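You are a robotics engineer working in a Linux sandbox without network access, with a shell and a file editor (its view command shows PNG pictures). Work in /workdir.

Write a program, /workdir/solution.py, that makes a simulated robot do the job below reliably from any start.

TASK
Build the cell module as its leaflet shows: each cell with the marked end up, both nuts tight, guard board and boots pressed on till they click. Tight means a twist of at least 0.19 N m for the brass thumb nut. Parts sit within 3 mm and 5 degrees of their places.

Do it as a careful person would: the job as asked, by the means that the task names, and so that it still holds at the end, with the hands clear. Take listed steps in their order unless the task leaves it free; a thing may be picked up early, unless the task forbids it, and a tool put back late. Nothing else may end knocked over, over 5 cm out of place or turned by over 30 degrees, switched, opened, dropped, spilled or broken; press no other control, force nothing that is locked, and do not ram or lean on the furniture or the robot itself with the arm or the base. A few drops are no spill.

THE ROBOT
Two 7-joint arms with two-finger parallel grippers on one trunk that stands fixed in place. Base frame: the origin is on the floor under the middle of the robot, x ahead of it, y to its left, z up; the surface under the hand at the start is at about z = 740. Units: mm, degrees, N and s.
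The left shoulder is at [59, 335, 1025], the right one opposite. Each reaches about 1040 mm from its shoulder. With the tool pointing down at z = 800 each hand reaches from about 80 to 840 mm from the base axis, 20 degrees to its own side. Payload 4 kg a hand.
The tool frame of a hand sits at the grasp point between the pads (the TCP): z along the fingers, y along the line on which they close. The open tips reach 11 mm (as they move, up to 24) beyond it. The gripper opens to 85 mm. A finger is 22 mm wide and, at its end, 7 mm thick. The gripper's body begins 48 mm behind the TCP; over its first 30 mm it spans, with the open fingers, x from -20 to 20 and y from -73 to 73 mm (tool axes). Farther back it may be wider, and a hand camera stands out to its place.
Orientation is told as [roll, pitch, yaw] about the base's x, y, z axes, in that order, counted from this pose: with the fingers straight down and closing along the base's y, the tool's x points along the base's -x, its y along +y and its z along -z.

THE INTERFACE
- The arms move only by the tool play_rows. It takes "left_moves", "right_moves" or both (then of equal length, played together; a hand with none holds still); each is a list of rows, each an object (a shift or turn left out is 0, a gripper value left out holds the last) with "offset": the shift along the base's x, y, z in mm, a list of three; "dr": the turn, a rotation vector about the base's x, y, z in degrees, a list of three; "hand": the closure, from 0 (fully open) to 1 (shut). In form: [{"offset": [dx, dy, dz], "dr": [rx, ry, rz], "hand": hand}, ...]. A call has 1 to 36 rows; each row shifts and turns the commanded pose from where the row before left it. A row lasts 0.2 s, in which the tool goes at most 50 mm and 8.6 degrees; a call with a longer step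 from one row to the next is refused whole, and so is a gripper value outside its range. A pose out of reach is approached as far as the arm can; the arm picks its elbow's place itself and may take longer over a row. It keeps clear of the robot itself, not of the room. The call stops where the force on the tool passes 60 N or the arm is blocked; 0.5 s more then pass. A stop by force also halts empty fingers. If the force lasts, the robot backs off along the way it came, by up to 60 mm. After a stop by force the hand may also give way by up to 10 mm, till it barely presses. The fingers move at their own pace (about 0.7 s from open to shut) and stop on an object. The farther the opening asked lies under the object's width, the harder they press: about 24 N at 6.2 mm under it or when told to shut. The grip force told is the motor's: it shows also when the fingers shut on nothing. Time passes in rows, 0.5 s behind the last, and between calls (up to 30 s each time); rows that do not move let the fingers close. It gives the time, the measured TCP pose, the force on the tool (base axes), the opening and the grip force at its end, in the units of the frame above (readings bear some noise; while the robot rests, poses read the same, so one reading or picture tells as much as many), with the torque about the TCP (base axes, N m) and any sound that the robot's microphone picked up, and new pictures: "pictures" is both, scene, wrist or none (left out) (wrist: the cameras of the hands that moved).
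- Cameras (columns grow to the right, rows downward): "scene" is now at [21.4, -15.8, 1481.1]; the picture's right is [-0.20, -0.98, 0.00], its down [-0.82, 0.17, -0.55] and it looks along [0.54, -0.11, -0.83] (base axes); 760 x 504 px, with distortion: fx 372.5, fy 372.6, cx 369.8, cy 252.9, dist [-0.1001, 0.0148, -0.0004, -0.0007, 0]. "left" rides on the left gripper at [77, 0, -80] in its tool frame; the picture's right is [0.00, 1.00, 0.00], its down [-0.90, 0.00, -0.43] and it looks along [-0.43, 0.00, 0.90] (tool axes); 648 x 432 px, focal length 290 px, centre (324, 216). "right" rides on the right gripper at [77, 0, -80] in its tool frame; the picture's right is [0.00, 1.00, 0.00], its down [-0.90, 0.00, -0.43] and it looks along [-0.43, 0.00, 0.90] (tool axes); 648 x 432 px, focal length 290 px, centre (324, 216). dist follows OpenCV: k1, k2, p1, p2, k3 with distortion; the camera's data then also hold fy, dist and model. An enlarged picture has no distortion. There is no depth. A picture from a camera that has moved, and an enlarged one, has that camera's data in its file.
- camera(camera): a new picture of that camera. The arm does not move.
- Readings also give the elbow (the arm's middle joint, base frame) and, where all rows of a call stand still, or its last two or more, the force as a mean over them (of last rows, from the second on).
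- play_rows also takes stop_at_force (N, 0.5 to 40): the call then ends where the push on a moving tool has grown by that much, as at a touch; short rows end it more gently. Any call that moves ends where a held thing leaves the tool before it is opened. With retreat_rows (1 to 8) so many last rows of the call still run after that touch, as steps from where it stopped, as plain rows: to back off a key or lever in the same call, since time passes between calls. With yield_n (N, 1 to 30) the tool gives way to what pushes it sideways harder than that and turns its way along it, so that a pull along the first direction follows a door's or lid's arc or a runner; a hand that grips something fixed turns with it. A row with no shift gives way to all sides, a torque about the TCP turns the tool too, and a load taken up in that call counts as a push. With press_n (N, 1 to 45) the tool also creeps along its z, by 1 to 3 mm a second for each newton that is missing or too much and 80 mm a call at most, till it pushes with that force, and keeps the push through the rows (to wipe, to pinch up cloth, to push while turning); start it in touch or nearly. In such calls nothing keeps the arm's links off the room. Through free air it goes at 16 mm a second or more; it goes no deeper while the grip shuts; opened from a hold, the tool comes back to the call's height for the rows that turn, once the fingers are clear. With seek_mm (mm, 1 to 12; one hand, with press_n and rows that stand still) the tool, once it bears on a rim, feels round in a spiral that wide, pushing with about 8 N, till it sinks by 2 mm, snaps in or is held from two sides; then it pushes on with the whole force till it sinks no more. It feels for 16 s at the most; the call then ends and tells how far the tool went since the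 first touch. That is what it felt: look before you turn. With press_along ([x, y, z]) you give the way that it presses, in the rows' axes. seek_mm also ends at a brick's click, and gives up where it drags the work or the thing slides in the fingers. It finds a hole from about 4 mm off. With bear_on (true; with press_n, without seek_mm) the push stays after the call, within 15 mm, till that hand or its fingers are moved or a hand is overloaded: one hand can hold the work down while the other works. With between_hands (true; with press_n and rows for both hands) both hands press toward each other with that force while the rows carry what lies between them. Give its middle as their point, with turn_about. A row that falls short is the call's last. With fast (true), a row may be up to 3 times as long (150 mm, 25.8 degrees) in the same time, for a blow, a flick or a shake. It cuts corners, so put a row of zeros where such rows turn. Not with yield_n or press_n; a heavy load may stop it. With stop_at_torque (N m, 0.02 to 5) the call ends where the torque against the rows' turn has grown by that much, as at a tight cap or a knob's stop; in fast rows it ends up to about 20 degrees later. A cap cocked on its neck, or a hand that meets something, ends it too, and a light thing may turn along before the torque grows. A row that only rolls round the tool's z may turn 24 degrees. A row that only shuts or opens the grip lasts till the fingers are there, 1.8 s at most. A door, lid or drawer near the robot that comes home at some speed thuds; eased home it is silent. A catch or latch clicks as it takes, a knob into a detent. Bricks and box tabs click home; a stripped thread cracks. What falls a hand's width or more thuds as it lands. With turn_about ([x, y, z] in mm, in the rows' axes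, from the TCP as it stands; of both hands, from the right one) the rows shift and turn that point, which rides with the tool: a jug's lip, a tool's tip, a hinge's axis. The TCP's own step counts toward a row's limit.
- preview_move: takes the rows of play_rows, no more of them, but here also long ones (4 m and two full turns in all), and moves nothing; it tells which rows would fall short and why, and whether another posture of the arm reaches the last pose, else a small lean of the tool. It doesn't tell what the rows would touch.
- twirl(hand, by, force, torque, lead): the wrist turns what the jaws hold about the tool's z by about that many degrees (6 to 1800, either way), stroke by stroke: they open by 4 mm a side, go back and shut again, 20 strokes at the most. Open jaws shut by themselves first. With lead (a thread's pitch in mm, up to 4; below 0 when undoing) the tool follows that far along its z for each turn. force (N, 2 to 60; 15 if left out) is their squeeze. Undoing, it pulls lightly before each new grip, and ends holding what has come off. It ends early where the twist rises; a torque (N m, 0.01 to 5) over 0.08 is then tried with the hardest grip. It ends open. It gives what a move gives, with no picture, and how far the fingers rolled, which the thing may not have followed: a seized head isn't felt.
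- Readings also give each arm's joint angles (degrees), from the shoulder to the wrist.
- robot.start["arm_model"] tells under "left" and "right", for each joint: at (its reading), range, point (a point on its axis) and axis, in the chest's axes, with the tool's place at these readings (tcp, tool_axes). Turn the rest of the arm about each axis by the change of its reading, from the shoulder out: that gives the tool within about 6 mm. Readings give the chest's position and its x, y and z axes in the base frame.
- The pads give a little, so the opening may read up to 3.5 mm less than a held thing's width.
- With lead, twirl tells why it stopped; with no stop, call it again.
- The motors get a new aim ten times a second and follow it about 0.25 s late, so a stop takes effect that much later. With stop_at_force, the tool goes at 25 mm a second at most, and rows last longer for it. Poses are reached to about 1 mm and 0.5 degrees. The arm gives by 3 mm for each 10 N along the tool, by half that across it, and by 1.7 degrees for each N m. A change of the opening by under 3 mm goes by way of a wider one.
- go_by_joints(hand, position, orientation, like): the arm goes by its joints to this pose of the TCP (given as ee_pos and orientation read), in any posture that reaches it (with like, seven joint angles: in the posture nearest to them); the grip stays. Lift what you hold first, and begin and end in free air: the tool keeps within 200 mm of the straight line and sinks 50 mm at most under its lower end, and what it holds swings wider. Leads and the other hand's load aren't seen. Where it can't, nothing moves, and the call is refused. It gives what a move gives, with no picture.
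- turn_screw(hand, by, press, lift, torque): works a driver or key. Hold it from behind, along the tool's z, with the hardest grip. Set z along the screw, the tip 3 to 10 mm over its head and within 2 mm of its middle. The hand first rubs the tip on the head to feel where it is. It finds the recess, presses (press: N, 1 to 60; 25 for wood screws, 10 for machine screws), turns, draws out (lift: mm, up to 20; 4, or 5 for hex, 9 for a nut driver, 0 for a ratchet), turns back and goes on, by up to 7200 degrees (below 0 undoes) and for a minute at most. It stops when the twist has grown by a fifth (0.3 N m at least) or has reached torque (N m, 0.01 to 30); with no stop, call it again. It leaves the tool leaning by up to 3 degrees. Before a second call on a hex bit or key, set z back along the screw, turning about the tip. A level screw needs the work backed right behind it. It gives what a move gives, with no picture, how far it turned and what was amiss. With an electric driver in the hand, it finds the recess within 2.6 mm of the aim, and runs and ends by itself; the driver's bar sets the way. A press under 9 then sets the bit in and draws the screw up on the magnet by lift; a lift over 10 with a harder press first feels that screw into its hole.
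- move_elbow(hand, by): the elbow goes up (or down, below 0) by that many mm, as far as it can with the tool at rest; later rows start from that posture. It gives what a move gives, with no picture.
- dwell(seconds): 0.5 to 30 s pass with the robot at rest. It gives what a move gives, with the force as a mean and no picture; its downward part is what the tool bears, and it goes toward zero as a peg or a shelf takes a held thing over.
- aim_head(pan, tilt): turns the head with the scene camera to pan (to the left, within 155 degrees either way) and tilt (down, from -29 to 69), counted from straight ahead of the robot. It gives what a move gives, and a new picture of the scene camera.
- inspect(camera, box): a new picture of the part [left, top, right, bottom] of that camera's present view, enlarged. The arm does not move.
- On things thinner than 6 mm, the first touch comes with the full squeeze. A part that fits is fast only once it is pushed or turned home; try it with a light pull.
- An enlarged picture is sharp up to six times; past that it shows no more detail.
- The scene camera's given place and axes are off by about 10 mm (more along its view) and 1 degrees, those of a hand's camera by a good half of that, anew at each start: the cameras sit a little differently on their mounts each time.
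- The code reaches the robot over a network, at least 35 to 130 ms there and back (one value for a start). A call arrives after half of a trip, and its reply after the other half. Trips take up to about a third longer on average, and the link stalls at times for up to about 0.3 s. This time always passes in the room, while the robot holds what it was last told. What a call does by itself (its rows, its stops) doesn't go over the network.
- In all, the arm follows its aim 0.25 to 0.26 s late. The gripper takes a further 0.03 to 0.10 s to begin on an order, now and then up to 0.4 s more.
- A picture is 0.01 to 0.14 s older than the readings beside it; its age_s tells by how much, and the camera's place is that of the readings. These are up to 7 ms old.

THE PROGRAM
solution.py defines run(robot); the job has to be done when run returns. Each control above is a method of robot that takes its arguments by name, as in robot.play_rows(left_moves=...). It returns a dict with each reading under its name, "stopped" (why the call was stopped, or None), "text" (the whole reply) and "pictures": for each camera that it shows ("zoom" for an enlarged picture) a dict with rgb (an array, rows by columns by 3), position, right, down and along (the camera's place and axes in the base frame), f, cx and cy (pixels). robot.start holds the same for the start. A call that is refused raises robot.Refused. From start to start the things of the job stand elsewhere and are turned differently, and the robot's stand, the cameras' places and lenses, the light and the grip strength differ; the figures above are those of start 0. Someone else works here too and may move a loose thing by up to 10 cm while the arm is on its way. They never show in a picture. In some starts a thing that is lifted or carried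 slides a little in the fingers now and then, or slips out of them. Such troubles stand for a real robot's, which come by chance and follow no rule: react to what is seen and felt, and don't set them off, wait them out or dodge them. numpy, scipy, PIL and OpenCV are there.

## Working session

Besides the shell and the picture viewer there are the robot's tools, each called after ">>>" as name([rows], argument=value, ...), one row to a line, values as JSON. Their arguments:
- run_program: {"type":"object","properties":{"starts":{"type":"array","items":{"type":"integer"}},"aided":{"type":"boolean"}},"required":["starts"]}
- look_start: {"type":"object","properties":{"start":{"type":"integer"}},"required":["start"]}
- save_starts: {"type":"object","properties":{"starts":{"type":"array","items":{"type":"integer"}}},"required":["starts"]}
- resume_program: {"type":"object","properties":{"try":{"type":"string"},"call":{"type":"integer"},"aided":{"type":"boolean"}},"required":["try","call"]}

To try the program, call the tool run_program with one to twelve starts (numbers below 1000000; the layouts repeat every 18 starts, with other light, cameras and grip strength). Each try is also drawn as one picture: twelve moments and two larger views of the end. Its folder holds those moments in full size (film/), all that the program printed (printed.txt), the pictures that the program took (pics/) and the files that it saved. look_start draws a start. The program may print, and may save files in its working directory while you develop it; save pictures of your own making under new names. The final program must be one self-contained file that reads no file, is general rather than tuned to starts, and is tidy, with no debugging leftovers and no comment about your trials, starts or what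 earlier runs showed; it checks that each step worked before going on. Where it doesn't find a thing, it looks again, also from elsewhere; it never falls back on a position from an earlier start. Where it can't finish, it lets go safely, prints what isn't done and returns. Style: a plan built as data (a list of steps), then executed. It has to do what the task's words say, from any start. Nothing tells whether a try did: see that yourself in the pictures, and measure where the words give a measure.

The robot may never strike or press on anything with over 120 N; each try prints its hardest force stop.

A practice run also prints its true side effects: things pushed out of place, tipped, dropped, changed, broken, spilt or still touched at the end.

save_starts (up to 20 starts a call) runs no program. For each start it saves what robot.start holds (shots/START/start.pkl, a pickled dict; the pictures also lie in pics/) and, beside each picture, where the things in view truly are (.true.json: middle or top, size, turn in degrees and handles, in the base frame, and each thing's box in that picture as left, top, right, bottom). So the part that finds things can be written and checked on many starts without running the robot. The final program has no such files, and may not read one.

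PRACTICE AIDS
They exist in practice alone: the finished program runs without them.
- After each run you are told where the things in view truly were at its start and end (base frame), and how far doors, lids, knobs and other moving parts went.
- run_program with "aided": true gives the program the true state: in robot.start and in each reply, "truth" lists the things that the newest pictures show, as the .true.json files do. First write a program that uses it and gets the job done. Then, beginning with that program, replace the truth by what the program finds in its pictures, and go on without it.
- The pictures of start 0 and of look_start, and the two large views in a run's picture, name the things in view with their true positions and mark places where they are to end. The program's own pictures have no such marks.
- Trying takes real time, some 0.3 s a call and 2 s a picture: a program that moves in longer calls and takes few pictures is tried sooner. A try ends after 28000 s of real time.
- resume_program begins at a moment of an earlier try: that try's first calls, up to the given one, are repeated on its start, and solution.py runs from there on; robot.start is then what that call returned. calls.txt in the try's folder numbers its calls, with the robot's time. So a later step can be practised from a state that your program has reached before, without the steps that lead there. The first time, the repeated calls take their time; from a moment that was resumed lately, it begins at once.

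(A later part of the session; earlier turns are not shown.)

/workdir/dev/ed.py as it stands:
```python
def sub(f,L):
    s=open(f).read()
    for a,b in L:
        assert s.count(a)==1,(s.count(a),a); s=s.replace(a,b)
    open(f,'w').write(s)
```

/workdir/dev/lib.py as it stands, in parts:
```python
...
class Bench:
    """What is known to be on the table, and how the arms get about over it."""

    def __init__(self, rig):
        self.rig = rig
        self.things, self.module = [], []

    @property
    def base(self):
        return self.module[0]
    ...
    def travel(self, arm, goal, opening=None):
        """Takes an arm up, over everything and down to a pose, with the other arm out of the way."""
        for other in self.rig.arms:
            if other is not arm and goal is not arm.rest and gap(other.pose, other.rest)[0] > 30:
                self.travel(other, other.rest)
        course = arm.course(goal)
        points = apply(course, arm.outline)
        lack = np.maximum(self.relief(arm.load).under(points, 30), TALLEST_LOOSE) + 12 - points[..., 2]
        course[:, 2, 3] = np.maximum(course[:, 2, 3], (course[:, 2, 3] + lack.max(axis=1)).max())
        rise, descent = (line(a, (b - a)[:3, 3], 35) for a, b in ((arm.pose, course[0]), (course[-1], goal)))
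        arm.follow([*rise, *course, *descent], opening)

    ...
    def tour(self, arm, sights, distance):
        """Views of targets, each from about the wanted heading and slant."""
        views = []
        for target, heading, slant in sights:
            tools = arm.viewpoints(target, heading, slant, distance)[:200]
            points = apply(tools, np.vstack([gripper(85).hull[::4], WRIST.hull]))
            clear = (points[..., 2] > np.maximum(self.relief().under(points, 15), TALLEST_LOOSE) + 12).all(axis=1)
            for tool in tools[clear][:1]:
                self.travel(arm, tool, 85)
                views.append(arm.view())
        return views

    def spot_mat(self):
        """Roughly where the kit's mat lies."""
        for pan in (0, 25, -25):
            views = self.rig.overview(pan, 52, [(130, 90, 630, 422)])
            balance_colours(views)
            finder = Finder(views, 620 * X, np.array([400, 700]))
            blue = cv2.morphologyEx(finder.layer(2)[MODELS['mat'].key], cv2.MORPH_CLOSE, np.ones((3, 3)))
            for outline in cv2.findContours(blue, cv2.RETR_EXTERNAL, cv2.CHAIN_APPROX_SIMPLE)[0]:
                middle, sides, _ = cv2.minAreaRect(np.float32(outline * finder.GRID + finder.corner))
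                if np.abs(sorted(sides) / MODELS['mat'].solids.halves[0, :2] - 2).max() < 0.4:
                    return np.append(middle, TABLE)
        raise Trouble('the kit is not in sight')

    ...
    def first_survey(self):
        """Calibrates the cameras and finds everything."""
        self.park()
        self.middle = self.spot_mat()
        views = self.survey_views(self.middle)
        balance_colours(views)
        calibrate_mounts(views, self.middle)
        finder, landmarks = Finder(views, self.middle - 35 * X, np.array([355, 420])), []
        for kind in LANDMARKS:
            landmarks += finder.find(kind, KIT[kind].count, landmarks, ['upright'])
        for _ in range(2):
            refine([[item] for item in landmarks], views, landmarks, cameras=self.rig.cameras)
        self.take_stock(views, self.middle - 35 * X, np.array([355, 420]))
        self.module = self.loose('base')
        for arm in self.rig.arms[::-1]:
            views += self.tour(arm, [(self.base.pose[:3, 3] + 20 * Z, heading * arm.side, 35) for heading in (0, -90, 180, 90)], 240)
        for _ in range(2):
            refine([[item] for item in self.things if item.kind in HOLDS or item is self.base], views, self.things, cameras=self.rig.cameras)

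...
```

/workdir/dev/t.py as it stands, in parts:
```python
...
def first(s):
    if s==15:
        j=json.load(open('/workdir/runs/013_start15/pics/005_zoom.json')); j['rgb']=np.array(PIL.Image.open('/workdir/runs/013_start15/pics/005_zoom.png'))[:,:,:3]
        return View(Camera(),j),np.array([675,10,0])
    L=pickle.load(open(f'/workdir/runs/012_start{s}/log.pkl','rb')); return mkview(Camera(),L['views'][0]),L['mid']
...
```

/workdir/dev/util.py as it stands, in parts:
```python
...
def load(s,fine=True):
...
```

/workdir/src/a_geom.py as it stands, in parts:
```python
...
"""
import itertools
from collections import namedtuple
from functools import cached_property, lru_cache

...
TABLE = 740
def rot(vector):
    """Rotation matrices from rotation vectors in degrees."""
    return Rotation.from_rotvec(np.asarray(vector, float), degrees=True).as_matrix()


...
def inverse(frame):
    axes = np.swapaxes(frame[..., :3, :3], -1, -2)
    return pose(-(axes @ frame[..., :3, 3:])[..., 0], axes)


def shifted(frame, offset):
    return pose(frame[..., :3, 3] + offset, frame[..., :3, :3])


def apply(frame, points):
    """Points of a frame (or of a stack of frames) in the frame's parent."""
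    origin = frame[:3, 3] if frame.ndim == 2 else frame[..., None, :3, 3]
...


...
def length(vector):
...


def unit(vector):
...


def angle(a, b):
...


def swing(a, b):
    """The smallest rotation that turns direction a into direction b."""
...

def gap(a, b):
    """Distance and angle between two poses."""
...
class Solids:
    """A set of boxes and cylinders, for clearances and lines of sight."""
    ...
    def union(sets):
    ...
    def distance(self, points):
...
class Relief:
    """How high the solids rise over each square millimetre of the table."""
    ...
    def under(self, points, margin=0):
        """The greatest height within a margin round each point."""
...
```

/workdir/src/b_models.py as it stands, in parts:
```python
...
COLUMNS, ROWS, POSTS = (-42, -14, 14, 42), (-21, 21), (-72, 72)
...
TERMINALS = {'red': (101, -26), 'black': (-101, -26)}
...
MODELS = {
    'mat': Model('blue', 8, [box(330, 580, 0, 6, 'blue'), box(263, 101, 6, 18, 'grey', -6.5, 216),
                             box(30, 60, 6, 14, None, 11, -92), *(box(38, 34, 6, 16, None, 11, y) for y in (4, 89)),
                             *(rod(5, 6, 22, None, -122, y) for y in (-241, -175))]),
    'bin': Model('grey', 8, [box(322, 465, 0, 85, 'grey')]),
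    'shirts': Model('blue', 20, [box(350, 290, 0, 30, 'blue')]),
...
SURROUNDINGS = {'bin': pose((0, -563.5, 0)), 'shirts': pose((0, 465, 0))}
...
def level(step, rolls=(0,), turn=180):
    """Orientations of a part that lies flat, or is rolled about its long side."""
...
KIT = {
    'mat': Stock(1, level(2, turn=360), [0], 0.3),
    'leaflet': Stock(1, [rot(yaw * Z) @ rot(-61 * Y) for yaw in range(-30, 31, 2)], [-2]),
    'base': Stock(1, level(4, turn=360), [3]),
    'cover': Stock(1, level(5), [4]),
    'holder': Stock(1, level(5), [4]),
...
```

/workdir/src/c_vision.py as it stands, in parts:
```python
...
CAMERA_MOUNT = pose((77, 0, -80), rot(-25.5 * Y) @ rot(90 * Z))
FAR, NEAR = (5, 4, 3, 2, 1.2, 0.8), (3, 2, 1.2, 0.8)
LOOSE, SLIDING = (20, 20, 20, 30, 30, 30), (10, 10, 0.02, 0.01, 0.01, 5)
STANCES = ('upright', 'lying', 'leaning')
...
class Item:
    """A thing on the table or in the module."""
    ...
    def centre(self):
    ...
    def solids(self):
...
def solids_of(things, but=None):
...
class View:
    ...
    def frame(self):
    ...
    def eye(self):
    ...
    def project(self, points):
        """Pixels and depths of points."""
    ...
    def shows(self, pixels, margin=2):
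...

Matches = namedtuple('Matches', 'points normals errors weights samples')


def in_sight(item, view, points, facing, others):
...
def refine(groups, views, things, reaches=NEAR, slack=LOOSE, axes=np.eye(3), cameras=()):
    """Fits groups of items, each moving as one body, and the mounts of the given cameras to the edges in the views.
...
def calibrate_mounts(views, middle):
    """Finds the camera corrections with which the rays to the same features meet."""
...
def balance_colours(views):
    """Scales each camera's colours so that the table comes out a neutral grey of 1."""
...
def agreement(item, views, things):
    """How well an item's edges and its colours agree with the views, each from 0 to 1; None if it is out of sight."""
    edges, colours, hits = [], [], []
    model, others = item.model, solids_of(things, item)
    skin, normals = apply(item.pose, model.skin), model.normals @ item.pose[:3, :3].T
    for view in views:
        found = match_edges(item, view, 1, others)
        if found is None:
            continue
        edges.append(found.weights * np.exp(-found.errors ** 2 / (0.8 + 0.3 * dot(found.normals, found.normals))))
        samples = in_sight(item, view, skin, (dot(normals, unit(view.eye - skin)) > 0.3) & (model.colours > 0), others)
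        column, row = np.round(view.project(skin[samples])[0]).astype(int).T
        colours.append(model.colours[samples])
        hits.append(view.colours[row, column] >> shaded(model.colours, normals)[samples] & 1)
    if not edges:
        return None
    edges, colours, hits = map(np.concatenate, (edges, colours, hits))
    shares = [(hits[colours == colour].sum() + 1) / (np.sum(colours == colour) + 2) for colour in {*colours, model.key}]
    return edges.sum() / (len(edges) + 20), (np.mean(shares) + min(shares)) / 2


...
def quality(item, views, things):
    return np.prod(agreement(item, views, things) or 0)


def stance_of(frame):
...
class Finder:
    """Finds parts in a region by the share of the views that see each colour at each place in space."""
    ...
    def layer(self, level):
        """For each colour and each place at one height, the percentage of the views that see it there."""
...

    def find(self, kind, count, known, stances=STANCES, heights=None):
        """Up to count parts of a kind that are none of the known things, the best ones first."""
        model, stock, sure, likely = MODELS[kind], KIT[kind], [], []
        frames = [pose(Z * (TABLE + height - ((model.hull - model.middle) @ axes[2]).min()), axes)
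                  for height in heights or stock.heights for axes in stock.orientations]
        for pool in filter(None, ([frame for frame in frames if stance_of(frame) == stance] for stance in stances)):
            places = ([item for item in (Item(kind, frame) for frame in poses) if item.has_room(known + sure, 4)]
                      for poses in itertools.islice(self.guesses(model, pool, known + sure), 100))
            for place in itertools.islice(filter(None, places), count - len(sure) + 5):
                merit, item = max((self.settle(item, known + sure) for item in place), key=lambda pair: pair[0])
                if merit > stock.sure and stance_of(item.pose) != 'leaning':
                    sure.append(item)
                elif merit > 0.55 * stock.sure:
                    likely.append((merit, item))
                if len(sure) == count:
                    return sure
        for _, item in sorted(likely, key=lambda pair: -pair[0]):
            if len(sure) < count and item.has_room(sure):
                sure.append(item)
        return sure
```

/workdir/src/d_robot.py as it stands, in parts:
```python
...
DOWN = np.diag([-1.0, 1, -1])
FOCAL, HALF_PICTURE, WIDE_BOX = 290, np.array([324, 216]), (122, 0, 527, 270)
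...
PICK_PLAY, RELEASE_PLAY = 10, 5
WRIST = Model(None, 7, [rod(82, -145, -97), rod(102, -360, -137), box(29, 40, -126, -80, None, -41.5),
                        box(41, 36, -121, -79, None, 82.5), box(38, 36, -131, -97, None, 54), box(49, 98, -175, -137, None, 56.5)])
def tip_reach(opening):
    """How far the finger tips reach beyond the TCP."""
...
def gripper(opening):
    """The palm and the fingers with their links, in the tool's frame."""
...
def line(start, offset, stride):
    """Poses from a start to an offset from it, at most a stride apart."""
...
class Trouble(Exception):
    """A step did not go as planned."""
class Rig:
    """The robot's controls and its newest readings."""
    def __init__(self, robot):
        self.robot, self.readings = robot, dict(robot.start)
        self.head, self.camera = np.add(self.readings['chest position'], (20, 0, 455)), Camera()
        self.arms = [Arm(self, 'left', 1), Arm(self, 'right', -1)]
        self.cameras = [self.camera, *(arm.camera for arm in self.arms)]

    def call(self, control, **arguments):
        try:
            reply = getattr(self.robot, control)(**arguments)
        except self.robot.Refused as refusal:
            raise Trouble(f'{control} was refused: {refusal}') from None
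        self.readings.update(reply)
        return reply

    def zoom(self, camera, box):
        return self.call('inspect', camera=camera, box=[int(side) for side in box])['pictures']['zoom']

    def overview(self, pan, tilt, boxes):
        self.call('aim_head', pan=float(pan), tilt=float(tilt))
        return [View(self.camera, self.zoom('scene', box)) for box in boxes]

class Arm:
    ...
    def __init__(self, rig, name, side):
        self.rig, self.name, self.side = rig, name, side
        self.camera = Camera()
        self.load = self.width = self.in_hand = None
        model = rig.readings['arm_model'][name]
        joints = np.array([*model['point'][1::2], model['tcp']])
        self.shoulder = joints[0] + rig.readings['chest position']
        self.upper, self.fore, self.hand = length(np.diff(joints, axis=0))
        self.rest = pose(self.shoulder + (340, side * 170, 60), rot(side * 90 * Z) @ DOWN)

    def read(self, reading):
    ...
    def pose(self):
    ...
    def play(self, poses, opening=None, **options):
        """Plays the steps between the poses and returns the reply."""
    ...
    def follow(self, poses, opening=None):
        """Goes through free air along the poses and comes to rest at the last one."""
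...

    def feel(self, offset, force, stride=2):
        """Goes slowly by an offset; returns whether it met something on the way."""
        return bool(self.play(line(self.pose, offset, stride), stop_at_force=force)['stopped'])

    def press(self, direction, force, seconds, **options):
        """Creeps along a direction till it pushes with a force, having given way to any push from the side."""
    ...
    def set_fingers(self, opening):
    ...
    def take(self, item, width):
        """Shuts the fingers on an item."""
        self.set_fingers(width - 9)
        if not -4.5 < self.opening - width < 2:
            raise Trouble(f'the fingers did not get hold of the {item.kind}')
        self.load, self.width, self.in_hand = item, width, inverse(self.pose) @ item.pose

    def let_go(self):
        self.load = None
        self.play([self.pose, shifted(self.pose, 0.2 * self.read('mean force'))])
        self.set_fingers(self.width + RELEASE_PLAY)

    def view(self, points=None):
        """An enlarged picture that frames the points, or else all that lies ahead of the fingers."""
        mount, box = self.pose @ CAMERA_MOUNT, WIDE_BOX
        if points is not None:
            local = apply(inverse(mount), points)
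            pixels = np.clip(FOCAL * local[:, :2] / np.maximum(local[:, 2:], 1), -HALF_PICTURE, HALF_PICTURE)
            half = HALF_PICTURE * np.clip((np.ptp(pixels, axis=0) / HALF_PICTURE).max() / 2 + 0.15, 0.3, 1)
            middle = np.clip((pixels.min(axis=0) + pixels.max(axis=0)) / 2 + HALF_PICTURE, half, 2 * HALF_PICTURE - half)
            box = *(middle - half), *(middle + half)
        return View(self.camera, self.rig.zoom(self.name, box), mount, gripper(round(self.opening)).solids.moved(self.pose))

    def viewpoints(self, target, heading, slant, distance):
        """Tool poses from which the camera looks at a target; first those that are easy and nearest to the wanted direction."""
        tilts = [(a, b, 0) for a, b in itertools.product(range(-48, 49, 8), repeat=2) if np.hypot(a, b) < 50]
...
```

View /tmp/a.png

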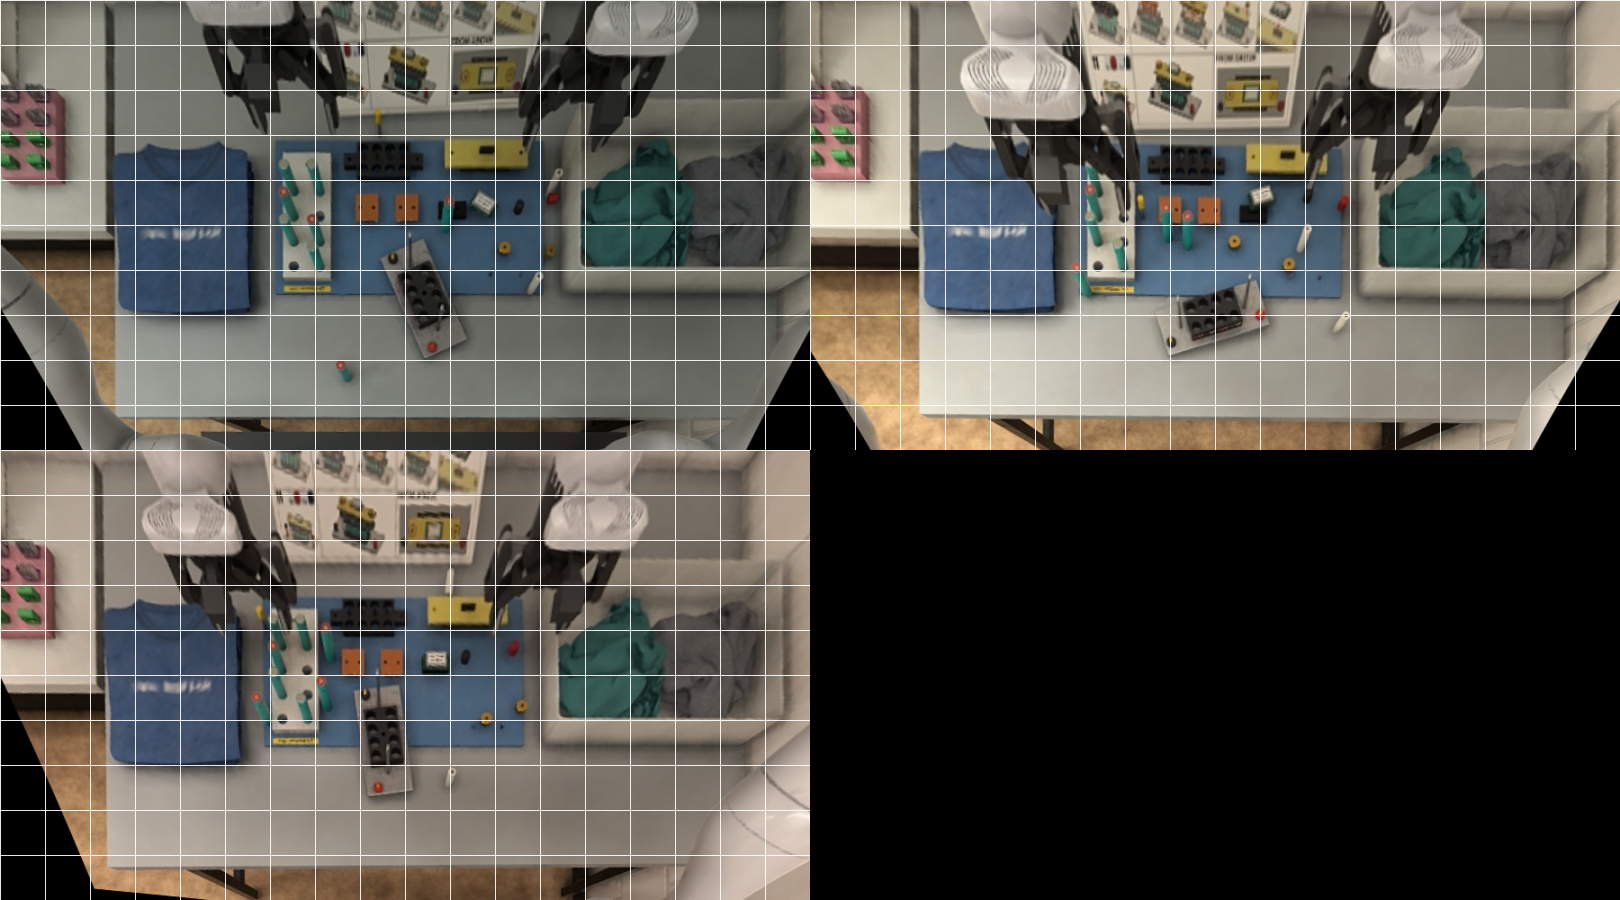

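```bash
cd /workdir && git init -q 2>/dev/null; mkdir -p dev/old && cp -r src dev/old/src_c3 && rm src/f_job.py && cat > src/f_grips.py <<'E'

# ---------------------------------------------------------------- grips

Hold = namedtuple('Hold', 'height turn width bites cost', defaults=[0])
ACROSS, ALONG, ENDWISE = 0 * Z, 90 * Z, 90 * X
BOOT_HOLDS = [Hold(10, ACROSS, 18, (5, 2, -1)), Hold(10, ENDWISE, 20, (7, 4), 20)]
HOLDS = {
    'sensor': [Hold(35, ACROSS, 12, (4, 2, 0, -1, -2))],
    'cell': [*(Hold(height, ACROSS, 21, (6, 3, 0, -3)) for height in (55, 15)), Hold(35, ENDWISE, 70, (6, 2), 20)],
    'sleeve': [*(Hold(height, ACROSS, 16, (5, 2, 0, -2)) for height in (39, 11)), Hold(25, ENDWISE, 50, (5, 2), 20)],
    'holder': [Hold(6, ACROSS, 72, (4, 2.5)), Hold(20, ALONG, 34, (7, 5, 4, 3), 25)],
    'plate': [Hold(1, ACROSS, 56, (5, 1)), Hold(1, ALONG, 48, (5, 1), 3)],
    'cover': [Hold(22, ACROSS, 54, (7, 4)), Hold(31, ALONG, 30, (4, 2.5, 1.5, 0.5), 25)],
    'nut': [Hold(9, ACROSS, 25, (6, 3, 0)), Hold(7, ENDWISE, 14, (8, 4), 20)],
    'board': [Hold(14, ACROSS, 30, (3,)), Hold(14, ALONG, 44, (3, 1), 15), Hold(9, ALONG, 56, (5, 2), 30),
              Hold(9, ACROSS, 32, (5, 2), 30)],
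    'red boot': BOOT_HOLDS,
    'black boot': BOOT_HOLDS,
}
EITHER_WAY_UP = ('sleeve', 'plate')
FIRM_DEPTH, EASY, DETOUR = 6, 60, 25
ROOMS = ((1, -0.7, 30), (2, 1, 12), (4, 2, 4), (7, 2, 0))
Grip = namedtuple('Grip', 'tool width depth cost')
Move = namedtuple('Move', 'cost arm item grip pick place goal', defaults=[None] * 6)


@lru_cache
def grips(kind):
    """The ways to hold a part, best first: the tool's pose in its frame, leaning about the line on which the fingers close."""
    model, found = MODELS[kind], []
    across, back = np.mgrid[-11:11.1:0.5, 0:24:0.5].reshape(2, -1)
    for hold, lean in itertools.product(HOLDS[kind], sorted(range(-180, 180, 6), key=abs)):
        hand, tip = Solids.union([gripper(hold.width + 2).solids, WRIST.solids]), tip_reach(hold.width)
        pad = np.column_stack([across, np.full_like(back, hold.width / 2 - 0.02), tip - back])
        for rank, bite in enumerate(() if lean and hold.turn is ENDWISE else hold.bites):
            tool = pose(hold.height * Z, rot(hold.turn) @ rot(lean * Y) @ DOWN) @ pose((bite - tip) * Z)
            depth = np.minimum(11 - np.abs(across), back)[model.solids.distance(apply(tool, pad)) < 0].max(initial=0)
            if depth > 1 and hand.distance(apply(inverse(tool), np.vstack([model.hull, model.skin]))).min() > 0:
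                found.append(Grip(tool, hold.width, depth, hold.cost + 3 * rank + 3 * max(FIRM_DEPTH - depth, 0) ** 2))
    return sorted(found, key=cost_of)


def cost_of(option):
    return option.cost


def symmetries(kind):
    """The turns that leave a part as it was."""
    model = MODELS[kind]
    spins = pose(axes=rot(np.arange(0, 360, 10 if model.round else 180)[:, None] * Z))
    return np.vstack([spins, spins @ model.flip]) if kind in EITHER_WAY_UP else spins


def way_out(tool):
    """The direction nearest to straight up that runs along the pads."""
    across = tool[:3, 1]
    return unit(Z - across * across[2])


def awkwardness(arm, tools):
    """The cost of tool poses by the arm's posture and the tool's lean; infinite where they cannot be."""
    strain, lean = arm.strain(tools), angle(tools[:, :3, 2], -Z)
    crossing, slant = np.maximum(-arm.side * tools[:, 1, 3], 0), np.abs(tools[:, 2, 1])
    cost = 25 * strain ** 2 + lean / 4 + (crossing / 80) ** 2 + 10 * slant
    return np.where((strain < 1) & (lean < 62) & (slant < 0.65) & (crossing < 280), cost, np.inf)


def tightness(tool, width, play, relief):
    """The cost of the lack of room round a hand whose fingers open by a play; infinite where it has none."""
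    opened = gripper(width + play)
    points = apply(tool, np.vstack([gripper(width).hull, opened.hull, opened.skin, WRIST.hull, WRIST.skin[::2]]))
    if abs(tool[2, 1]) > 0.1:
        points = np.vstack([points + way_out(tool) * lift for lift in (0, 20, 45)])
    cost = np.inf
    for margin, headroom, penalty in ROOMS:
        if (points[:, 2] - relief.under(points, margin)).min() < headroom:
            break
        cost = penalty
    return cost


class Planner:
    """Chooses the part, the arm and the grip, and shuns the tool poses that were tried already."""

    def __init__(self, bench):
        self.bench, self.tried = bench, []

    def best_pose(self, tools, costs, width, play, relief, limit):
        """The least cost among some tool poses if it is under a limit, and which pose has it."""
        for tried in self.tried:
            costs = costs + 30 * (np.abs(tools - tried) < [0.4, 0.4, 0.4, 15]).all(axis=(1, 2))
        best = np.inf, 0
        for index in np.argsort(costs):
            if costs[index] >= min(limit, best[0]):
                break
            best = min(best, (costs[index] + tightness(tools[index], width, play, relief), index))
        return best

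    def direct(self, item, goal, relief, straight=False):
        """The easiest way to take an item to a goal in one grip; straight asks for the tool along the item's axis."""
        best, alike = Move(np.inf), symmetries(item.kind)
        for grip, arm in itertools.product(grips(item.kind), self.bench.rig.arms):
            if grip.cost >= best.cost or straight and grip.tool[2, 2] > -0.999:
                continue
            turns, spare = alike @ grip.tool, best.cost - grip.cost
            picks, places = awkwardness(arm, item.pose @ turns), awkwardness(arm, goal @ turns)
            if picks.min() + places.min() >= spare:
                continue
            picking, pick = self.best_pose(item.pose @ turns, picks, grip.width, PICK_PLAY, relief, spare - places.min())
            if picking < spare:
                placing, place = self.best_pose(goal @ turns, places, grip.width, RELEASE_PLAY, relief, spare - picking)
                best = min(best, Move(grip.cost + picking + placing, arm, item, grip, turns[pick], turns[place], goal), key=cost_of)
        return best

    def detours(self, item, relief, orientations, goal=None, straight=False):
        """Moves to free places from which an item can be taken on to the goal, or else be stood upright."""
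        for place in self.bench.free_places(item, orientations, relief):
            move = self.direct(item, place, relief)
            if move.cost < np.inf:
                onward = self.bench.free_places(item, [np.eye(3)], relief) if goal is None else [goal]
                costs = [self.direct(Item(item.kind, place), end, relief, straight).cost for end in onward]
                yield move._replace(cost=move.cost + DETOUR + min(costs, default=np.inf))

    def route(self, items, goal, straight):
        """The first move of the easiest way to get one of the items to a goal."""
        reliefs = {item: self.bench.relief(item) for item in items}
        moves = [self.direct(item, goal, reliefs[item], straight) for item in items]
        if min(map(cost_of, moves)) > EASY:
            for item in items:
                moves += self.detours(item, reliefs[item], level(180 if item.model.round else 30), goal, straight)
        if min(map(cost_of, moves)) == np.inf:
            for item in items:
                moves += self.detours(item, reliefs[item], level(60, [90], 360))
        if min(map(cost_of, moves)) == np.inf:
            raise Trouble(f'there is no way to grip the {items[0].kind}')
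        return min(moves, key=cost_of)

E
cat > src/g_job.py <<'E'

# ---------------------------------------------------------------- the job

ATTEMPTS, SEATED, TIGHT, PITCH = 6, 2.2, 0.27, 1.0
SLIDES = [pose((x, 0, z + 15), rot(lean * Y)) @ pose(-15 * Z) for x in (-6, 0, 6) for z in (0, 6, 12) for lean in (-12, 0, 12)]


class Builder:
    """Carries out the steps of the plan."""

    def __init__(self, robot):
        self.rig = Rig(robot)
        self.bench = Bench(self.rig)
        self.planner = Planner(self.bench)
        self.subject = None

    def carry_out(self, step):
        """Works at a step till it is done, looking afresh after each setback."""
        self.rig.sounds.clear()
        self.planner.tried.clear()
        for attempt in range(ATTEMPTS):
            try:
                if attempt:
                    self.clear_hands()
                    self.bench.review(self.subject)
                return self.bench.build_in(self.fit(step), step.seat)
            except Trouble as trouble:
                print(f'{step.name}: {trouble}')
        raise Trouble(f'{ATTEMPTS} attempts at the {step.name} have failed')

    def clear_hands(self):
        for arm in self.rig.arms:
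            if arm.load:
                self.set_down(arm, arm.origin)
        self.bench.park()

    def fit(self, step):
        """Gets a part into its seat, going on with one that is there already, and returns it."""
        item = next((item for item in self.bench.loose(step.kind) if self.is_started(item, step)), None)
        if item and self.height(item, step) < SEATED and (step.finish is Builder.release or self.rig.latched):
            return item
        arm = self.grip_in_place(item) if item else self.fetch(step)
        if not (item and self.push_in(arm, step)):
            self.insert(arm, step)
        item = arm.load
        step.finish(self, arm, step)
        item.pose = self.seat(step)
        if not self.watch(arm, item) or self.height(item, step) > SEATED:
            raise Trouble(f'the {item.kind} is not seen in its seat')
        return item

    def seat(self, step, height=0):
        return self.bench.base.pose @ shifted(step.seat, height * Z)

    def height(self, item, step):
        """How far a part is above its seat."""
        return (item.centre - apply(self.seat(step), item.model.middle)) @ self.bench.up

    def is_started(self, item, step):
        """Whether a part is in its seat or on the way into it."""
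        height = self.height(item, step)
        gaps = [gap(item.pose @ turn, self.seat(step, height)) for turn in symmetries(item.kind)]
        return -5 < height < step.entry - 1 and any(distance < 4 and turn < 12 for distance, turn in gaps)

    def fetch(self, step):
        """Picks up a part so that it can go into its seat, if need be by way of free places; returns the arm."""
        for _ in range(4):
            items, goal = self.bench.strays(step.kind) or self.bench.loose(step.kind), self.seat(step, step.short)
            if not items:
                raise Trouble(f'no {step.kind} is in sight')
            self.subject = items[0]
            move = self.planner.route(items, goal, step.finish is Builder.tighten)
            self.grip(move)
            move.arm.move(shifted(move.arm.pose, 25 * Z), 10)
            if move.goal is goal:
                return move.arm
            self.set_down(move.arm, move.goal)
        raise Trouble(f'the {step.kind} does not come to lie as needed')

    def grip(self, move):
        """Looks once more from close by and grips the part."""
        bench, arm, item = self.bench, move.arm, move.item
        self.subject, up = item, way_out(item.pose @ move.pick)
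        self.planner.tried.append(item.pose @ move.pick)
        bench.travel(arm, shifted(item.pose @ move.pick, 55 * up), move.grip.width + PICK_PLAY)
        views = [arm.view(item)]
        spin = 0.01 if item.model.round and stance_of(item.pose) == 'upright' else 5
        refine([[item]], views, bench.things, FAR, (*SLIDING[:5], spin))
        if not is_there(item, views, bench.things):
            raise Trouble(f'the {item.kind} is no longer where it was')
        tool = item.pose @ move.pick
        arm.approach(shifted(tool, 28 * up), 3)
        arm.approach(tool, 1.1)
        if move.grip.depth < FIRM_DEPTH:
            arm.press(-up, 3, 0.8)
        item.pose = tool @ inverse(move.place)
        arm.take(item, move.grip.width)

    def grip_in_place(self, item):
        move = self.planner.direct(item, item.pose, self.bench.relief(item), True)
        if move.arm is None:
            raise Trouble(f'there is no way to grip the {item.kind}')
        self.grip(move._replace(place=move.pick))
        return move.arm

    def measure_load(self, arm):
        """Finds how the held part sits in the fingers, also if it has slid; returns whether it is seen there."""
        item, tool = arm.load, arm.pose
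        views = [arm.view(item)]
        trials = [Item(item.kind, tool @ slide @ arm.in_hand) for slide in SLIDES]
        refine([[item]], views, [], FAR, (1, 1, 1, 0.5, 1, 0.5), tool[:3, :3])
        refine([[trial] for trial in trials], views, [], FAR, (4, 0.5, 4, 0.5, 8, 0.5), tool[:3, :3])
        item.pose = max([item, *trials], key=lambda trial: agreement(trial, views, []).edges + 0.07 * (trial is item)).pose
        arm.in_hand = inverse(tool) @ item.pose
        return is_there(item, views, [])

    def set_down(self, arm, place):
        item = arm.load
        self.bench.travel(arm, arm.holding_at(shifted(place, 35 * Z)))
        self.measure_load(arm)
        arm.approach(arm.holding_at(shifted(place, 16 * Z)), 3)
        arm.press(-Z, 5, 2.4)
        arm.let_go(way_out(arm.pose))
        item.pose = place

    def insert(self, arm, step):
        """Lines the held part up with its seat, by a picture of both, and pushes it in."""
        bench, item = self.bench, arm.load
        self.planner.tried.append(arm.holding_at(self.seat(step, step.short)))
        bench.travel(arm, arm.holding_at(self.seat(step, max(step.entry + 16, 45))))
        for _ in range(2):
            if not self.measure_load(arm):
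                raise Trouble(f'the {item.kind} sits askew in the fingers')
            bench.track_module(arm)
            for height in (9, 4):
                arm.move(arm.holding_at(self.seat(step, step.entry + height)), 15)
            if self.push_in(arm, step):
                return
        raise Trouble(f'the {item.kind} does not go in')

    def push_in(self, arm, step):
        """Creeps down till the held part is in, feeling round where it sticks; else draws it out again."""
        item, up, stalls = arm.load, self.bench.up, 0
        while (height := self.height(item, step)) > step.short + 2 and not self.rig.latched:
            if stalls == 3:
                arm.move(shifted(arm.pose, (step.entry + 16 - height) * up), 8)
                return False
            options = {'seek_mm': 3} if stalls == 2 else {}
            arm.press(-up, 12 if stalls else 8, min(height - step.short, 30) / 16 * (height < step.entry), **options)
            stalls += self.height(item, step) > height - 1
        arm.press(-up, 6, 0.8)
        return True

    def watch(self, arm, item):
        """Measures in a picture how high a part sits in the module; returns whether it is seen there."""
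        bench = self.bench
        views = bench.track_module(arm)
        refine([[item]], views, bench.things, FAR, (0.1, 0.1, 3, 0.1, 0.1, 0.1), bench.base.pose[:3, :3])
        return is_there(item, views, bench.things)

    def release(self, arm, step):
        arm.let_go(self.bench.up)

    def tighten(self, arm, step):
        """Runs a nut down, setting the hand back on its axis now and then, till it takes the twist on its seat."""
        item, arm.load = arm.load, None
        for _ in range(10):
            stopped = self.rig.call('twirl', hand=arm.name, by=540, torque=TIGHT, lead=PITCH)['stopped']
            if not self.watch(arm, item):
                raise Trouble('the nut is not seen on its post')
            if 'torque asked' in (stopped or '') and self.height(item, step) < SEATED:
                return arm.move(shifted(arm.pose, 60 * self.bench.up), 15)
            item.pose = self.seat(step, np.clip(self.height(item, step), 0, step.entry))
            tools = item.pose @ symmetries(item.kind) @ grips(item.kind)[0].tool
            arm.move(min(tools, key=lambda tool: gap(tool, arm.pose)[1]))
        raise Trouble('the nut does not get tight')

    def click(self, arm, step):
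        """Presses a part home, first in the grip and then with the finger tips, till it has clicked and stays so."""
        item, up = arm.load, self.bench.up
        if not self.rig.latched:
            arm.press(-up, 12, 1.2)
            arm.press(-up, 5, 0.8)
        arm.let_go(up)
        top = apply(self.seat(step), (item.model.height + tip_reach(0)) * Z)
        for force in (15, 25, 35):
            if self.rig.latched:
                return
            arm.set_fingers(0)
            arm.approach(pose(top + 10 * up, arm.pose[:3, :3]), 1.5)
            arm.press(-up, force, 2)
            arm.move(shifted(arm.pose, 50 * up), 15)
        if not self.rig.latched:
            raise Trouble(f'the {item.kind} has not clicked')


# seat: the part's pose in the base's frame. entry: how far above the seat it first meets the module.
# short: how far above the seat the fingers or the thread stop it. finish: what is done from there.
Step = namedtuple('Step', 'name kind seat entry short finish', defaults=[0, Builder.release])
PLAN = [
    Step('temperature sensor', 'sensor', pose((0, 0, 12)), 22),
    *(Step('cell with + up', 'cell', pose((x, y, 12)), 22) for x in (-42, 14) for y in ROWS),
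    *(Step('cell with - up', 'cell', pose((x, y, 12)) @ MODELS['cell'].flip, 22) for x in (-14, 42) for y in ROWS),
    *(Step('spacer sleeve', 'sleeve', pose((x, 0, 12)), 98) for x in POSTS),
    Step('upper holder', 'holder', pose((0, 0, 62)), 48),
    *(Step('bus plate', 'plate', pose((x, 0, 82)), 9, 5) for x in (-28, 28)),
    Step('clamp cover', 'cover', pose((0, 0, 74)), 36),
    *(Step('thumb nut', 'nut', pose((x, 0, 100)), 10, 6, Builder.tighten) for x in POSTS),
    Step('guard board', 'board', pose((0, 0, 104)), 8, 0, Builder.click),
    *(Step(f'{colour} boot', f'{colour} boot', pose((*at, 15.7)), 15, 0, Builder.click) for colour, at in TERMINALS.items()),
]


def run(robot):
    builder, remaining = Builder(robot), list(PLAN)
    try:
        builder.bench.first_survey()
        while remaining:
            builder.carry_out(remaining[0])
            remaining.pop(0)
        print('The module is built.')
    except Trouble as trouble:
        print(f"Stopped: {trouble}. Not done: {', '.join(step.name for step in remaining)}.")
    try:
        builder.clear_hands()
    except Trouble as trouble:
        print(f'The hands are not parked: {trouble}.')
E
python - <<'E'
import sys; sys.path.insert(0,'dev')
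from ed import sub
sub('src/a_geom.py',[("import itertools\n","import itertools\nimport re\n")])
sub('src/c_vision.py',[
("""Matches = namedtuple('Matches', 'points normals errors weights samples')
""","""Matches = namedtuple('Matches', 'points normals errors weights samples')
Agreement = namedtuple('Agreement', 'edges colours samples')
"""),
("each from 0 to 1; None if it is out of sight.","each from 0 to 1, and how many edge samples are in sight."),
("""    if not edges:
        return None
""","""    if not edges:
        return Agreement(0, 0, 0)
"""),
("return edges.sum() / (len(edges) + 20), (np.mean(shares) + min(shares)) / 2","return Agreement(edges.sum() / (len(edges) + 20), (np.mean(shares) + min(shares)) / 2, len(edges))"),
("""    return np.prod(agreement(item, views, things) or 0)
""","""    return np.prod(agreement(item, views, things)[:2])


def is_there(item, views, things):
    \"\"\"Whether the views show an item as it is thought to be, a cell with the right end up.\"\"\"
    others = [thing for thing in things if thing is not item]
    edges, colours, _ = agreement(item, views, others)
    if item.kind == 'cell' and quality(Item('cell', item.pose @ item.model.flip), views, others) > 1.3 * edges * colours:
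        return False
    return edges * (colours + 0.6) > 0.4
"""),
("""    def find(self, kind, count, known, stances=STANCES, heights=None):
        \"\"\"Up to count parts of a kind that are none of the known things, the best ones first.\"\"\"""",
"""    def find(self, kind, count, known, stances=STANCES, heights=None, doubt=0.45):
        \"\"\"Up to count parts of a kind that are none of the known things, the best ones first.\"\"\""""),
("elif merit > 0.55 * stock.sure:","elif merit > (1 - doubt) * stock.sure:"),
])
sub('src/d_robot.py',[
("        self.robot, self.readings = robot, dict(robot.start)\n","        self.robot, self.readings, self.sounds = robot, dict(robot.start), []\n"),
("""        self.readings.update(reply)
        return reply
""","""        self.readings.update(reply)
        self.sounds += re.findall('snap|click|pop', str(reply.get('heard')))
        return reply

    @property
    def latched(self):
        \"\"\"Whether a catch was heard to take, and not to let go again.\"\"\"
        return bool(self.sounds) and self.sounds[-1] != 'pop'
"""),
("self.load = self.width = self.in_hand = None","self.load = self.width = self.in_hand = self.origin = None"),
('''    def feel(self, offset, force, stride=2):
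        """Goes slowly by an offset; returns whether it met something on the way."""
        return bool(self.play(line(self.pose, offset, stride), stop_at_force=force)['stopped'])
''','''    def approach(self, goal, tolerance):
        """Goes slowly to a pose among other things, and gives up where it touches them twice."""
        touches = 0
        for _ in range(4):
            if gap(goal, self.pose)[0] > tolerance and touches < 2:
                touches += bool(self.play(self.course(goal, 5), stop_at_force=6)['stopped'])
        if gap(goal, self.pose)[0] > tolerance + 2:
            raise Trouble(f'the {self.name} hand has met something')
'''),
('''        self.set_fingers(width - 9)
        if not -4.5 < self.opening - width < 2:
            raise Trouble(f'the fingers did not get hold of the {item.kind}')
        self.load, self.width, self.in_hand = item, width, inverse(self.pose) @ item.pose

    def let_go(self):
        self.load = None
        self.play([self.pose, shifted(self.pose, 0.2 * self.read('mean force'))])
        self.set_fingers(self.width + RELEASE_PLAY)

    def view(self, points=None):
        """An enlarged picture that frames the points, or else all that lies ahead of the fingers."""
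        mount, box = self.pose @ CAMERA_MOUNT, WIDE_BOX
        if points is not None:
            local = apply(inverse(mount), points)
''','''        self.set_fingers(width - 9)
        if not -4.5 < self.opening - width < 3:
            self.set_fingers(width + PICK_PLAY)
            raise Trouble(f'the fingers did not get hold of the {item.kind}')
        self.load, self.width, self.origin, self.in_hand = item, width, item.pose, inverse(self.pose) @ item.pose

    def holding_at(self, place):
        """The tool's pose with which the held part is at a place."""
        return place @ inverse(self.in_hand)

    def let_go(self, way):
        """Stops pushing, opens the fingers a little and draws back."""
        self.load = None
        self.play([self.pose, shifted(self.pose, 0.2 * self.read('mean force'))])
        self.set_fingers(self.width + RELEASE_PLAY)
        self.move(shifted(self.pose, 60 * way), 15)

    def view(self, item=None):
        """An enlarged picture that frames an item, or else all that lies ahead of the fingers."""
        mount, box = self.pose @ CAMERA_MOUNT, WIDE_BOX
        if item:
            local = apply(inverse(mount) @ item.pose, item.model.hull)
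'''),
])
E
cat > src/e_bench.py <<'E'

# ---------------------------------------------------------------- the bench

SURVEY = [(30, 170, -50, 25), (70, 60, 0, 25), (-230, 140, 20, 20), (-150, 30, 110, 25),
          (-180, 210, 200, 25), (80, 170, 160, 8), (40, 220, 80, 30)]
SCENE_TILES = [(x, y, x + 205, y + 136) for x in (175, 360) for y in (135, 255)]
SEARCH = [(x, y, 0) for y in (0, 260, -260) for x in (-300, -80, 140)] + [(-300, 500, 0), (-300, -500, 0), (0, 450, 0)]
SPARE = np.mgrid[-330:-50:20, -340:341:20, 0:1].reshape(3, -1).T
LANDMARKS = ('mat', 'base', 'cover', 'holder', 'cell', 'plate', 'nut')
LEDGES = (3, 14, 25, 36, 60, 85, 102)
TALLEST_LOOSE = TABLE + 78


class Bench:
    """What is known to be on the table, and how the arms get about over it."""

    def __init__(self, rig):
        self.rig, self.middle = rig, None
        self.things, self.module, self.module_lost = [], [], False

    @property
    def base(self):
        return self.module[0]

    @property
    def up(self):
        return self.base.pose[:3, 2]

    @property
    def complete(self):
        return not self.module_lost and not any(map(self.missing, KIT))

    def loose(self, *kinds):
        return [thing for thing in self.things if thing.kind in kinds and thing not in self.module]

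    def strays(self, kind):
        """Loose parts that lie on the module."""
        plate, back = self.base.model.solids.halves[0], inverse(self.base.pose)
        return [item for item in self.loose(kind) if (np.abs(apply(back, item.centre)) < plate)[:2].all()]

    def missing(self, kind):
        return KIT[kind].count - sum(thing.kind == kind for thing in self.things)

    def build_in(self, item, seat):
        item.pose = self.base.pose @ seat
        self.module.append(item)

    def relief(self, but=None):
        return Relief(solids_of(self.things, but))

    def free_places(self, item, orientations, relief):
        """For each orientation, the handiest pose in which a part would rest on level ground with room all round."""
        handy = np.array([470, np.clip(item.centre[1], -220, 220), TABLE])
        spots = self.middle + SPARE
        spots = spots[np.argsort(length(spots - handy) + 3 * relief.under(spots, 70))]
        for axes in orientations:
            places = pose(spots, axes) @ pose(-item.model.middle)
            points = apply(places, item.model.hull)
            floors = relief.under(points).min(axis=1)
            for index in np.flatnonzero(relief.under(points, 20).max(axis=1) < np.minimum(floors + 1.5, TABLE + 9))[:1]:
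                yield shifted(places[index], (floors[index] - points[index, :, 2].min()) * Z)

    def travel(self, arm, goal, opening=None):
        """Takes an arm up, over everything and down to a pose, with the other arm out of the way."""
        for other in self.rig.arms:
            if other is not arm and goal is not arm.rest and gap(other.pose, other.rest)[0] > 30:
                self.travel(other, other.rest)
        course = arm.course(goal)
        points = apply(course, arm.outline)
        lack = np.maximum(self.relief(arm.load).under(points, 30), TALLEST_LOOSE) + 12 - points[..., 2]
        course[:, 2, 3] = np.maximum(course[:, 2, 3], (course[:, 2, 3] + lack.max(axis=1)).max())
        rise, descent = (line(a, (b - a)[:3, 3], 35) for a, b in ((arm.pose, course[0]), (course[-1], goal)))
        arm.follow([*rise, *course, *descent], opening)

    def park(self):
        for arm in self.rig.arms:
            if gap(arm.pose, arm.rest)[0] > 30:
                self.travel(arm, arm.rest)

    def tour(self, arm, sights, distance):
        """Views of targets, each from about the wanted heading and slant."""
        views, relief = [], self.relief()
        for target, heading, slant in sights:
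            tools = arm.viewpoints(target, heading * arm.side, slant, distance)[:200]
            points = apply(tools, np.vstack([gripper(85).hull[::4], WRIST.hull]))
            clear = (points[..., 2] > np.maximum(relief.under(points, 15), TALLEST_LOOSE) + 12).all(axis=1)
            for tool in tools[clear][:1]:
                self.travel(arm, tool, 85)
                views.append(arm.view())
        return views

    def spot_mat(self):
        """Roughly where the kit's mat lies."""
        for pan in (0, 25, -25):
            views = self.rig.overview(pan, 52, [(130, 90, 630, 422)])
            balance_colours(views)
            finder = Finder(views, 620 * X, np.array([400, 700]))
            blue = cv2.morphologyEx(finder.layer(2)[MODELS['mat'].key], cv2.MORPH_CLOSE, np.ones((3, 3)))
            for outline in cv2.findContours(blue, cv2.RETR_EXTERNAL, cv2.CHAIN_APPROX_SIMPLE)[0]:
                middle, sides, _ = cv2.minAreaRect(np.float32(outline * finder.GRID + finder.corner))
                if np.abs(sorted(sides) / MODELS['mat'].solids.halves[0, :2] - 2).max() < 0.4:
                    return np.append(middle, TABLE)
        raise Trouble('the kit is not in sight')

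    def survey(self):
        """A finder for the whole work place, with pictures from the head and from both hands."""
        self.park()
        sight = self.middle - 70 * X - self.rig.head
        views = self.rig.overview(np.degrees(np.arctan2(sight[1], sight[0])), 90 - angle(sight, -Z), SCENE_TILES)
        for arm in self.rig.arms:
            views += self.tour(arm, [(self.middle + (x, y * arm.side, 15), heading, slant) for x, y, heading, slant in SURVEY], 350)
        return Finder(views, self.middle - 35 * X, np.array([355, 420]))

    def first_survey(self):
        """Calibrates the cameras and finds everything."""
        self.park()
        self.middle = self.spot_mat()
        finder, landmarks = self.survey(), []
        views = list(finder.views)
        balance_colours(views)
        calibrate_mounts(views, self.middle)
        for kind in LANDMARKS:
            landmarks += finder.find(kind, KIT[kind].count, landmarks, ['upright'])
        for _ in range(2):
            refine([[item] for item in landmarks], views, landmarks, cameras=self.rig.cameras)
        finder.layers.clear()
        self.take_stock(finder)
        if self.module:
            for arm in self.rig.arms[::-1]:
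                views += self.tour(arm, [(self.base.pose[:3, 3] + 20 * Z, heading, 35) for heading in (0, -90, 180, 90)], 240)
            for _ in range(2):
                refine([self.module] + [[item] for item in self.loose(*HOLDS)], views, self.things, cameras=self.rig.cameras)
        self.review()
        if not self.module:
            raise Trouble('the base is not in sight')

    def take_stock(self, finder, suspect=None, **options):
        """Refits what the finder's views show, forgets what is no longer there and finds what is missing."""
        views = finder.views

        def is_shown(thing):
            return thing is suspect or sum(view.shows(view.project(thing.centre)[0], 20) for view in views) > 2

        if self.module and is_shown(self.base):
            self.fit_module(views, (12, 8, 6, *FAR), LOOSE)
        for item in filter(is_shown, self.loose(*HOLDS)):
            refine([[item]], views, self.things, FAR)
            if not is_there(item, views, self.things):
                self.things.remove(item)
        if self.module_lost:
            for base in finder.find('base', 1, self.loose(*MODELS), doubt=0.7):
                for item in self.module[::-1]:
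                    item.pose = base.pose @ inverse(self.base.pose) @ item.pose
                self.fit_module(views, FAR, LOOSE)
        for kind in filter(self.missing, KIT):
            found = finder.find(kind, self.missing(kind), self.things, **options)
            if found and kind == 'mat':
                flat = pose((*found[0].pose[:2, 3], TABLE), swing(found[0].pose[:3, 2], Z) @ found[0].pose[:3, :3])
                found += [Item(name, flat @ place) for name, place in SURROUNDINGS.items()]
                refine([[item] for item in found[1:]], views, found, FAR, SLIDING)
            self.things += found
        self.module = self.module or self.loose('base')

    def fit_module(self, views, reaches, slack):
        """Refits the module, and notes whether its edges are where they should be."""
        refine([self.module], views, self.things, reaches, slack)
        edges, _, samples = np.array([agreement(item, views, self.things) for item in self.module]).T
        self.module_lost = edges @ samples < 0.28 * samples.sum() - 20

    def track_module(self, arm):
        """Refits the module to a picture from a hand that is over it, and returns the views."""
        views = [arm.view(self.base)]
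        self.fit_module(views, NEAR, SLIDING)
        if self.module_lost:
            raise Trouble('the module is no longer where it was')
        return views

    def look_round(self, place, suspect=None):
        """Takes stock of a place from close by, on the table and on what stands there."""
        target, views = np.append(place[:2], TABLE + 25), []
        for arm in self.rig.arms:
            if arm.side * target[1] > -120:
                views += self.tour(arm, [(target, heading, 30) for heading in (0, -72, -144, 144, 72)], 300)
        self.take_stock(Finder(views, target, 160), suspect, heights=LEDGES, doubt=0.25)

    def review(self, suspect=None):
        """Looks at a doubtful part, and then farther and farther round for as long as something is missing."""
        if suspect:
            self.look_round(suspect.centre, suspect)
        if self.module and not self.complete:
            self.look_round(self.base.centre)
        if not self.complete:
            known = list(self.things)
            self.take_stock(self.survey())
            for item in self.loose(*HOLDS):
                if item not in known:
                    self.look_round(item.centre, item)
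        for offset in SEARCH:
            if not self.complete:
                self.look_round(self.middle + offset)

E
./build.sh; cat > dev/plan.py <<'E'
from util import *
class R: start=pickle.load(open('../shots/15/start.pkl','rb'))
def setup(s):
    B=Builder(R); b=B.bench
    if str(s).isdigit():
        b.things=[Item(*t) if not isinstance(t,Item) else Item(t.kind,t.pose) for t in pickle.load(open(f'cache/items{s}.pkl','rb'))]
        m=b.loose('mat')[0]; b.middle=np.append(m.pose[:2,3],TABLE)
        if not b.loose('bin'): b.things+=[Item(n,pose(b.middle)@p) for n,p in SURROUNDINGS.items()]
        b.module=b.loose('base')
    else:
        st=pickle.load(open(s,'rb')); b.things=[Item(*t) for t in st['things']]; b.module=[b.things[i] for i in st['module']]; b.middle=st['middle']
    return B
def show(m):
    t=m.item.pose@m.pick; g=m.goal@m.place
    return f"{m.cost:.0f}{m.arm.name[0]}(w{m.grip.width} d{m.grip.depth} {angle(t[:3,2],-Z):.0f}/{angle(g[:3,2],-Z):.0f})"
if __name__=='__main__':
  for s in sys.argv[1:]:
    B=setup(s); b=B.bench; out=[]; t0=time.time()
    for step in PLAN[len(b.module)-1:]:
        txt=''
        try:
            for _ in range(4):
                goal=B.seat(step,step.short)
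                m=B.planner.route(b.loose(step.kind),goal,step.finish is Builder.tighten); it=m.item
                txt+=show(m)
                if m.goal is goal: break
                it.pose=m.goal; txt+='>'+stance_of(it.pose)[0]+'>'
        except Trouble: txt+='NONE'; it=b.loose(step.kind)[0]; m=Move(999)
        if m.cost>35 or '>' in txt: out.append(step.kind+':'+txt)
        b.build_in(it,step.seat)
    print(s,f'{time.time()-t0:.0f}s',*out,flush=True)
E
cd dev; ulimit -v 2500000; (timeout 550 python plan.py 18 21 22 24 25 29 30 > /tmp/p1 2>&1 &  timeout 550 python plan.py 31 32 35 5 ../runs/018_start{1,2,8}/state00.pkl > /tmp/p2 2>&1; wait); cat /tmp/p1 /tmp/p2
```

```text
18 27s sleeve:45r(w16 d7.5 17/56) holder:72l(w34 d9.5 18/18)>u>9r(w72 d8.0 0/2)
21 19s cell:45l(w21 d4.5 31/59) sleeve:76r(w16 d3.0 31/58) holder:36r(w72 d8.5 6/4)
22 19s sensor:64l(w12 d3.0 29/59) holder:70r(w34 d9.5 18/18)>u>5r(w72 d9.5 0/2)
24 16s holder:50r(w72 d9.0 12/12)
25 22s holder:72l(w72 d9.0 18/17)
29 28s sensor:45l(w12 d5.5 16/60) sleeve:67r(w16 d3.0 30/60) holder:69l(w34 d9.5 18/18)>u>5r(w72 d9.5 0/0) plate:58l(w56 d3.5 12/12) cover:38r(w30 d7.0 12/12) nut:41r(w25 d5.0 1/6)>u>5r(w25 d10.5 0/0)
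30 26s cell:39r(w21 d5.0 38/54) holder:71l(w34 d9.0 24/24)>u>6r(w72 d9.5 0/2) black boot:57r(w18 d10.5 6/6)>u>29l(w18 d9.0 18/20)
31 27s nut:55r(w25 d4.5 2/30)>u>9l(w25 d10.5 0/2) red boot:81r(w18 d5.0 47/50)
32 46s cell:67l(w21 d7.0 13/12)>l>32l(w21 d6.0 48/42) nut:82r(w25 d4.0 4/42)>u>8l(w25 d10.5 0/2)
35 21s holder:82l(w34 d8.5 30/30)>u>7r(w72 d9.5 0/2) plate:41l(w56 d3.5 12/10) plate:44r(w56 d3.5 12/10) cover:46r(w30 d6.5 19/19)
5 24s sleeve:77r(w16 d4.0 30/61) holder:82l(w34 d9.0 24/24)>u>14r(w72 d9.5 0/1) black boot:37r(w18 d10.5 5/5)
../runs/018_start1/state00.pkl 22s holder:81l(w34 d9.5 18/18)>u>16r(w72 d9.5 0/4)
../runs/018_start2/state00.pkl 20s holder:38l(w72 d8.5 6/6)
../runs/018_start8/state00.pkl 23s holder:70l(w34 d9.5 18/18)>u>6r(w72 d9.5 0/2) cover:38r(w30 d7.0 13/12) nut:66r(w25 d4.0 5/36)>u>8r(w25 d10.5 0/2)
```

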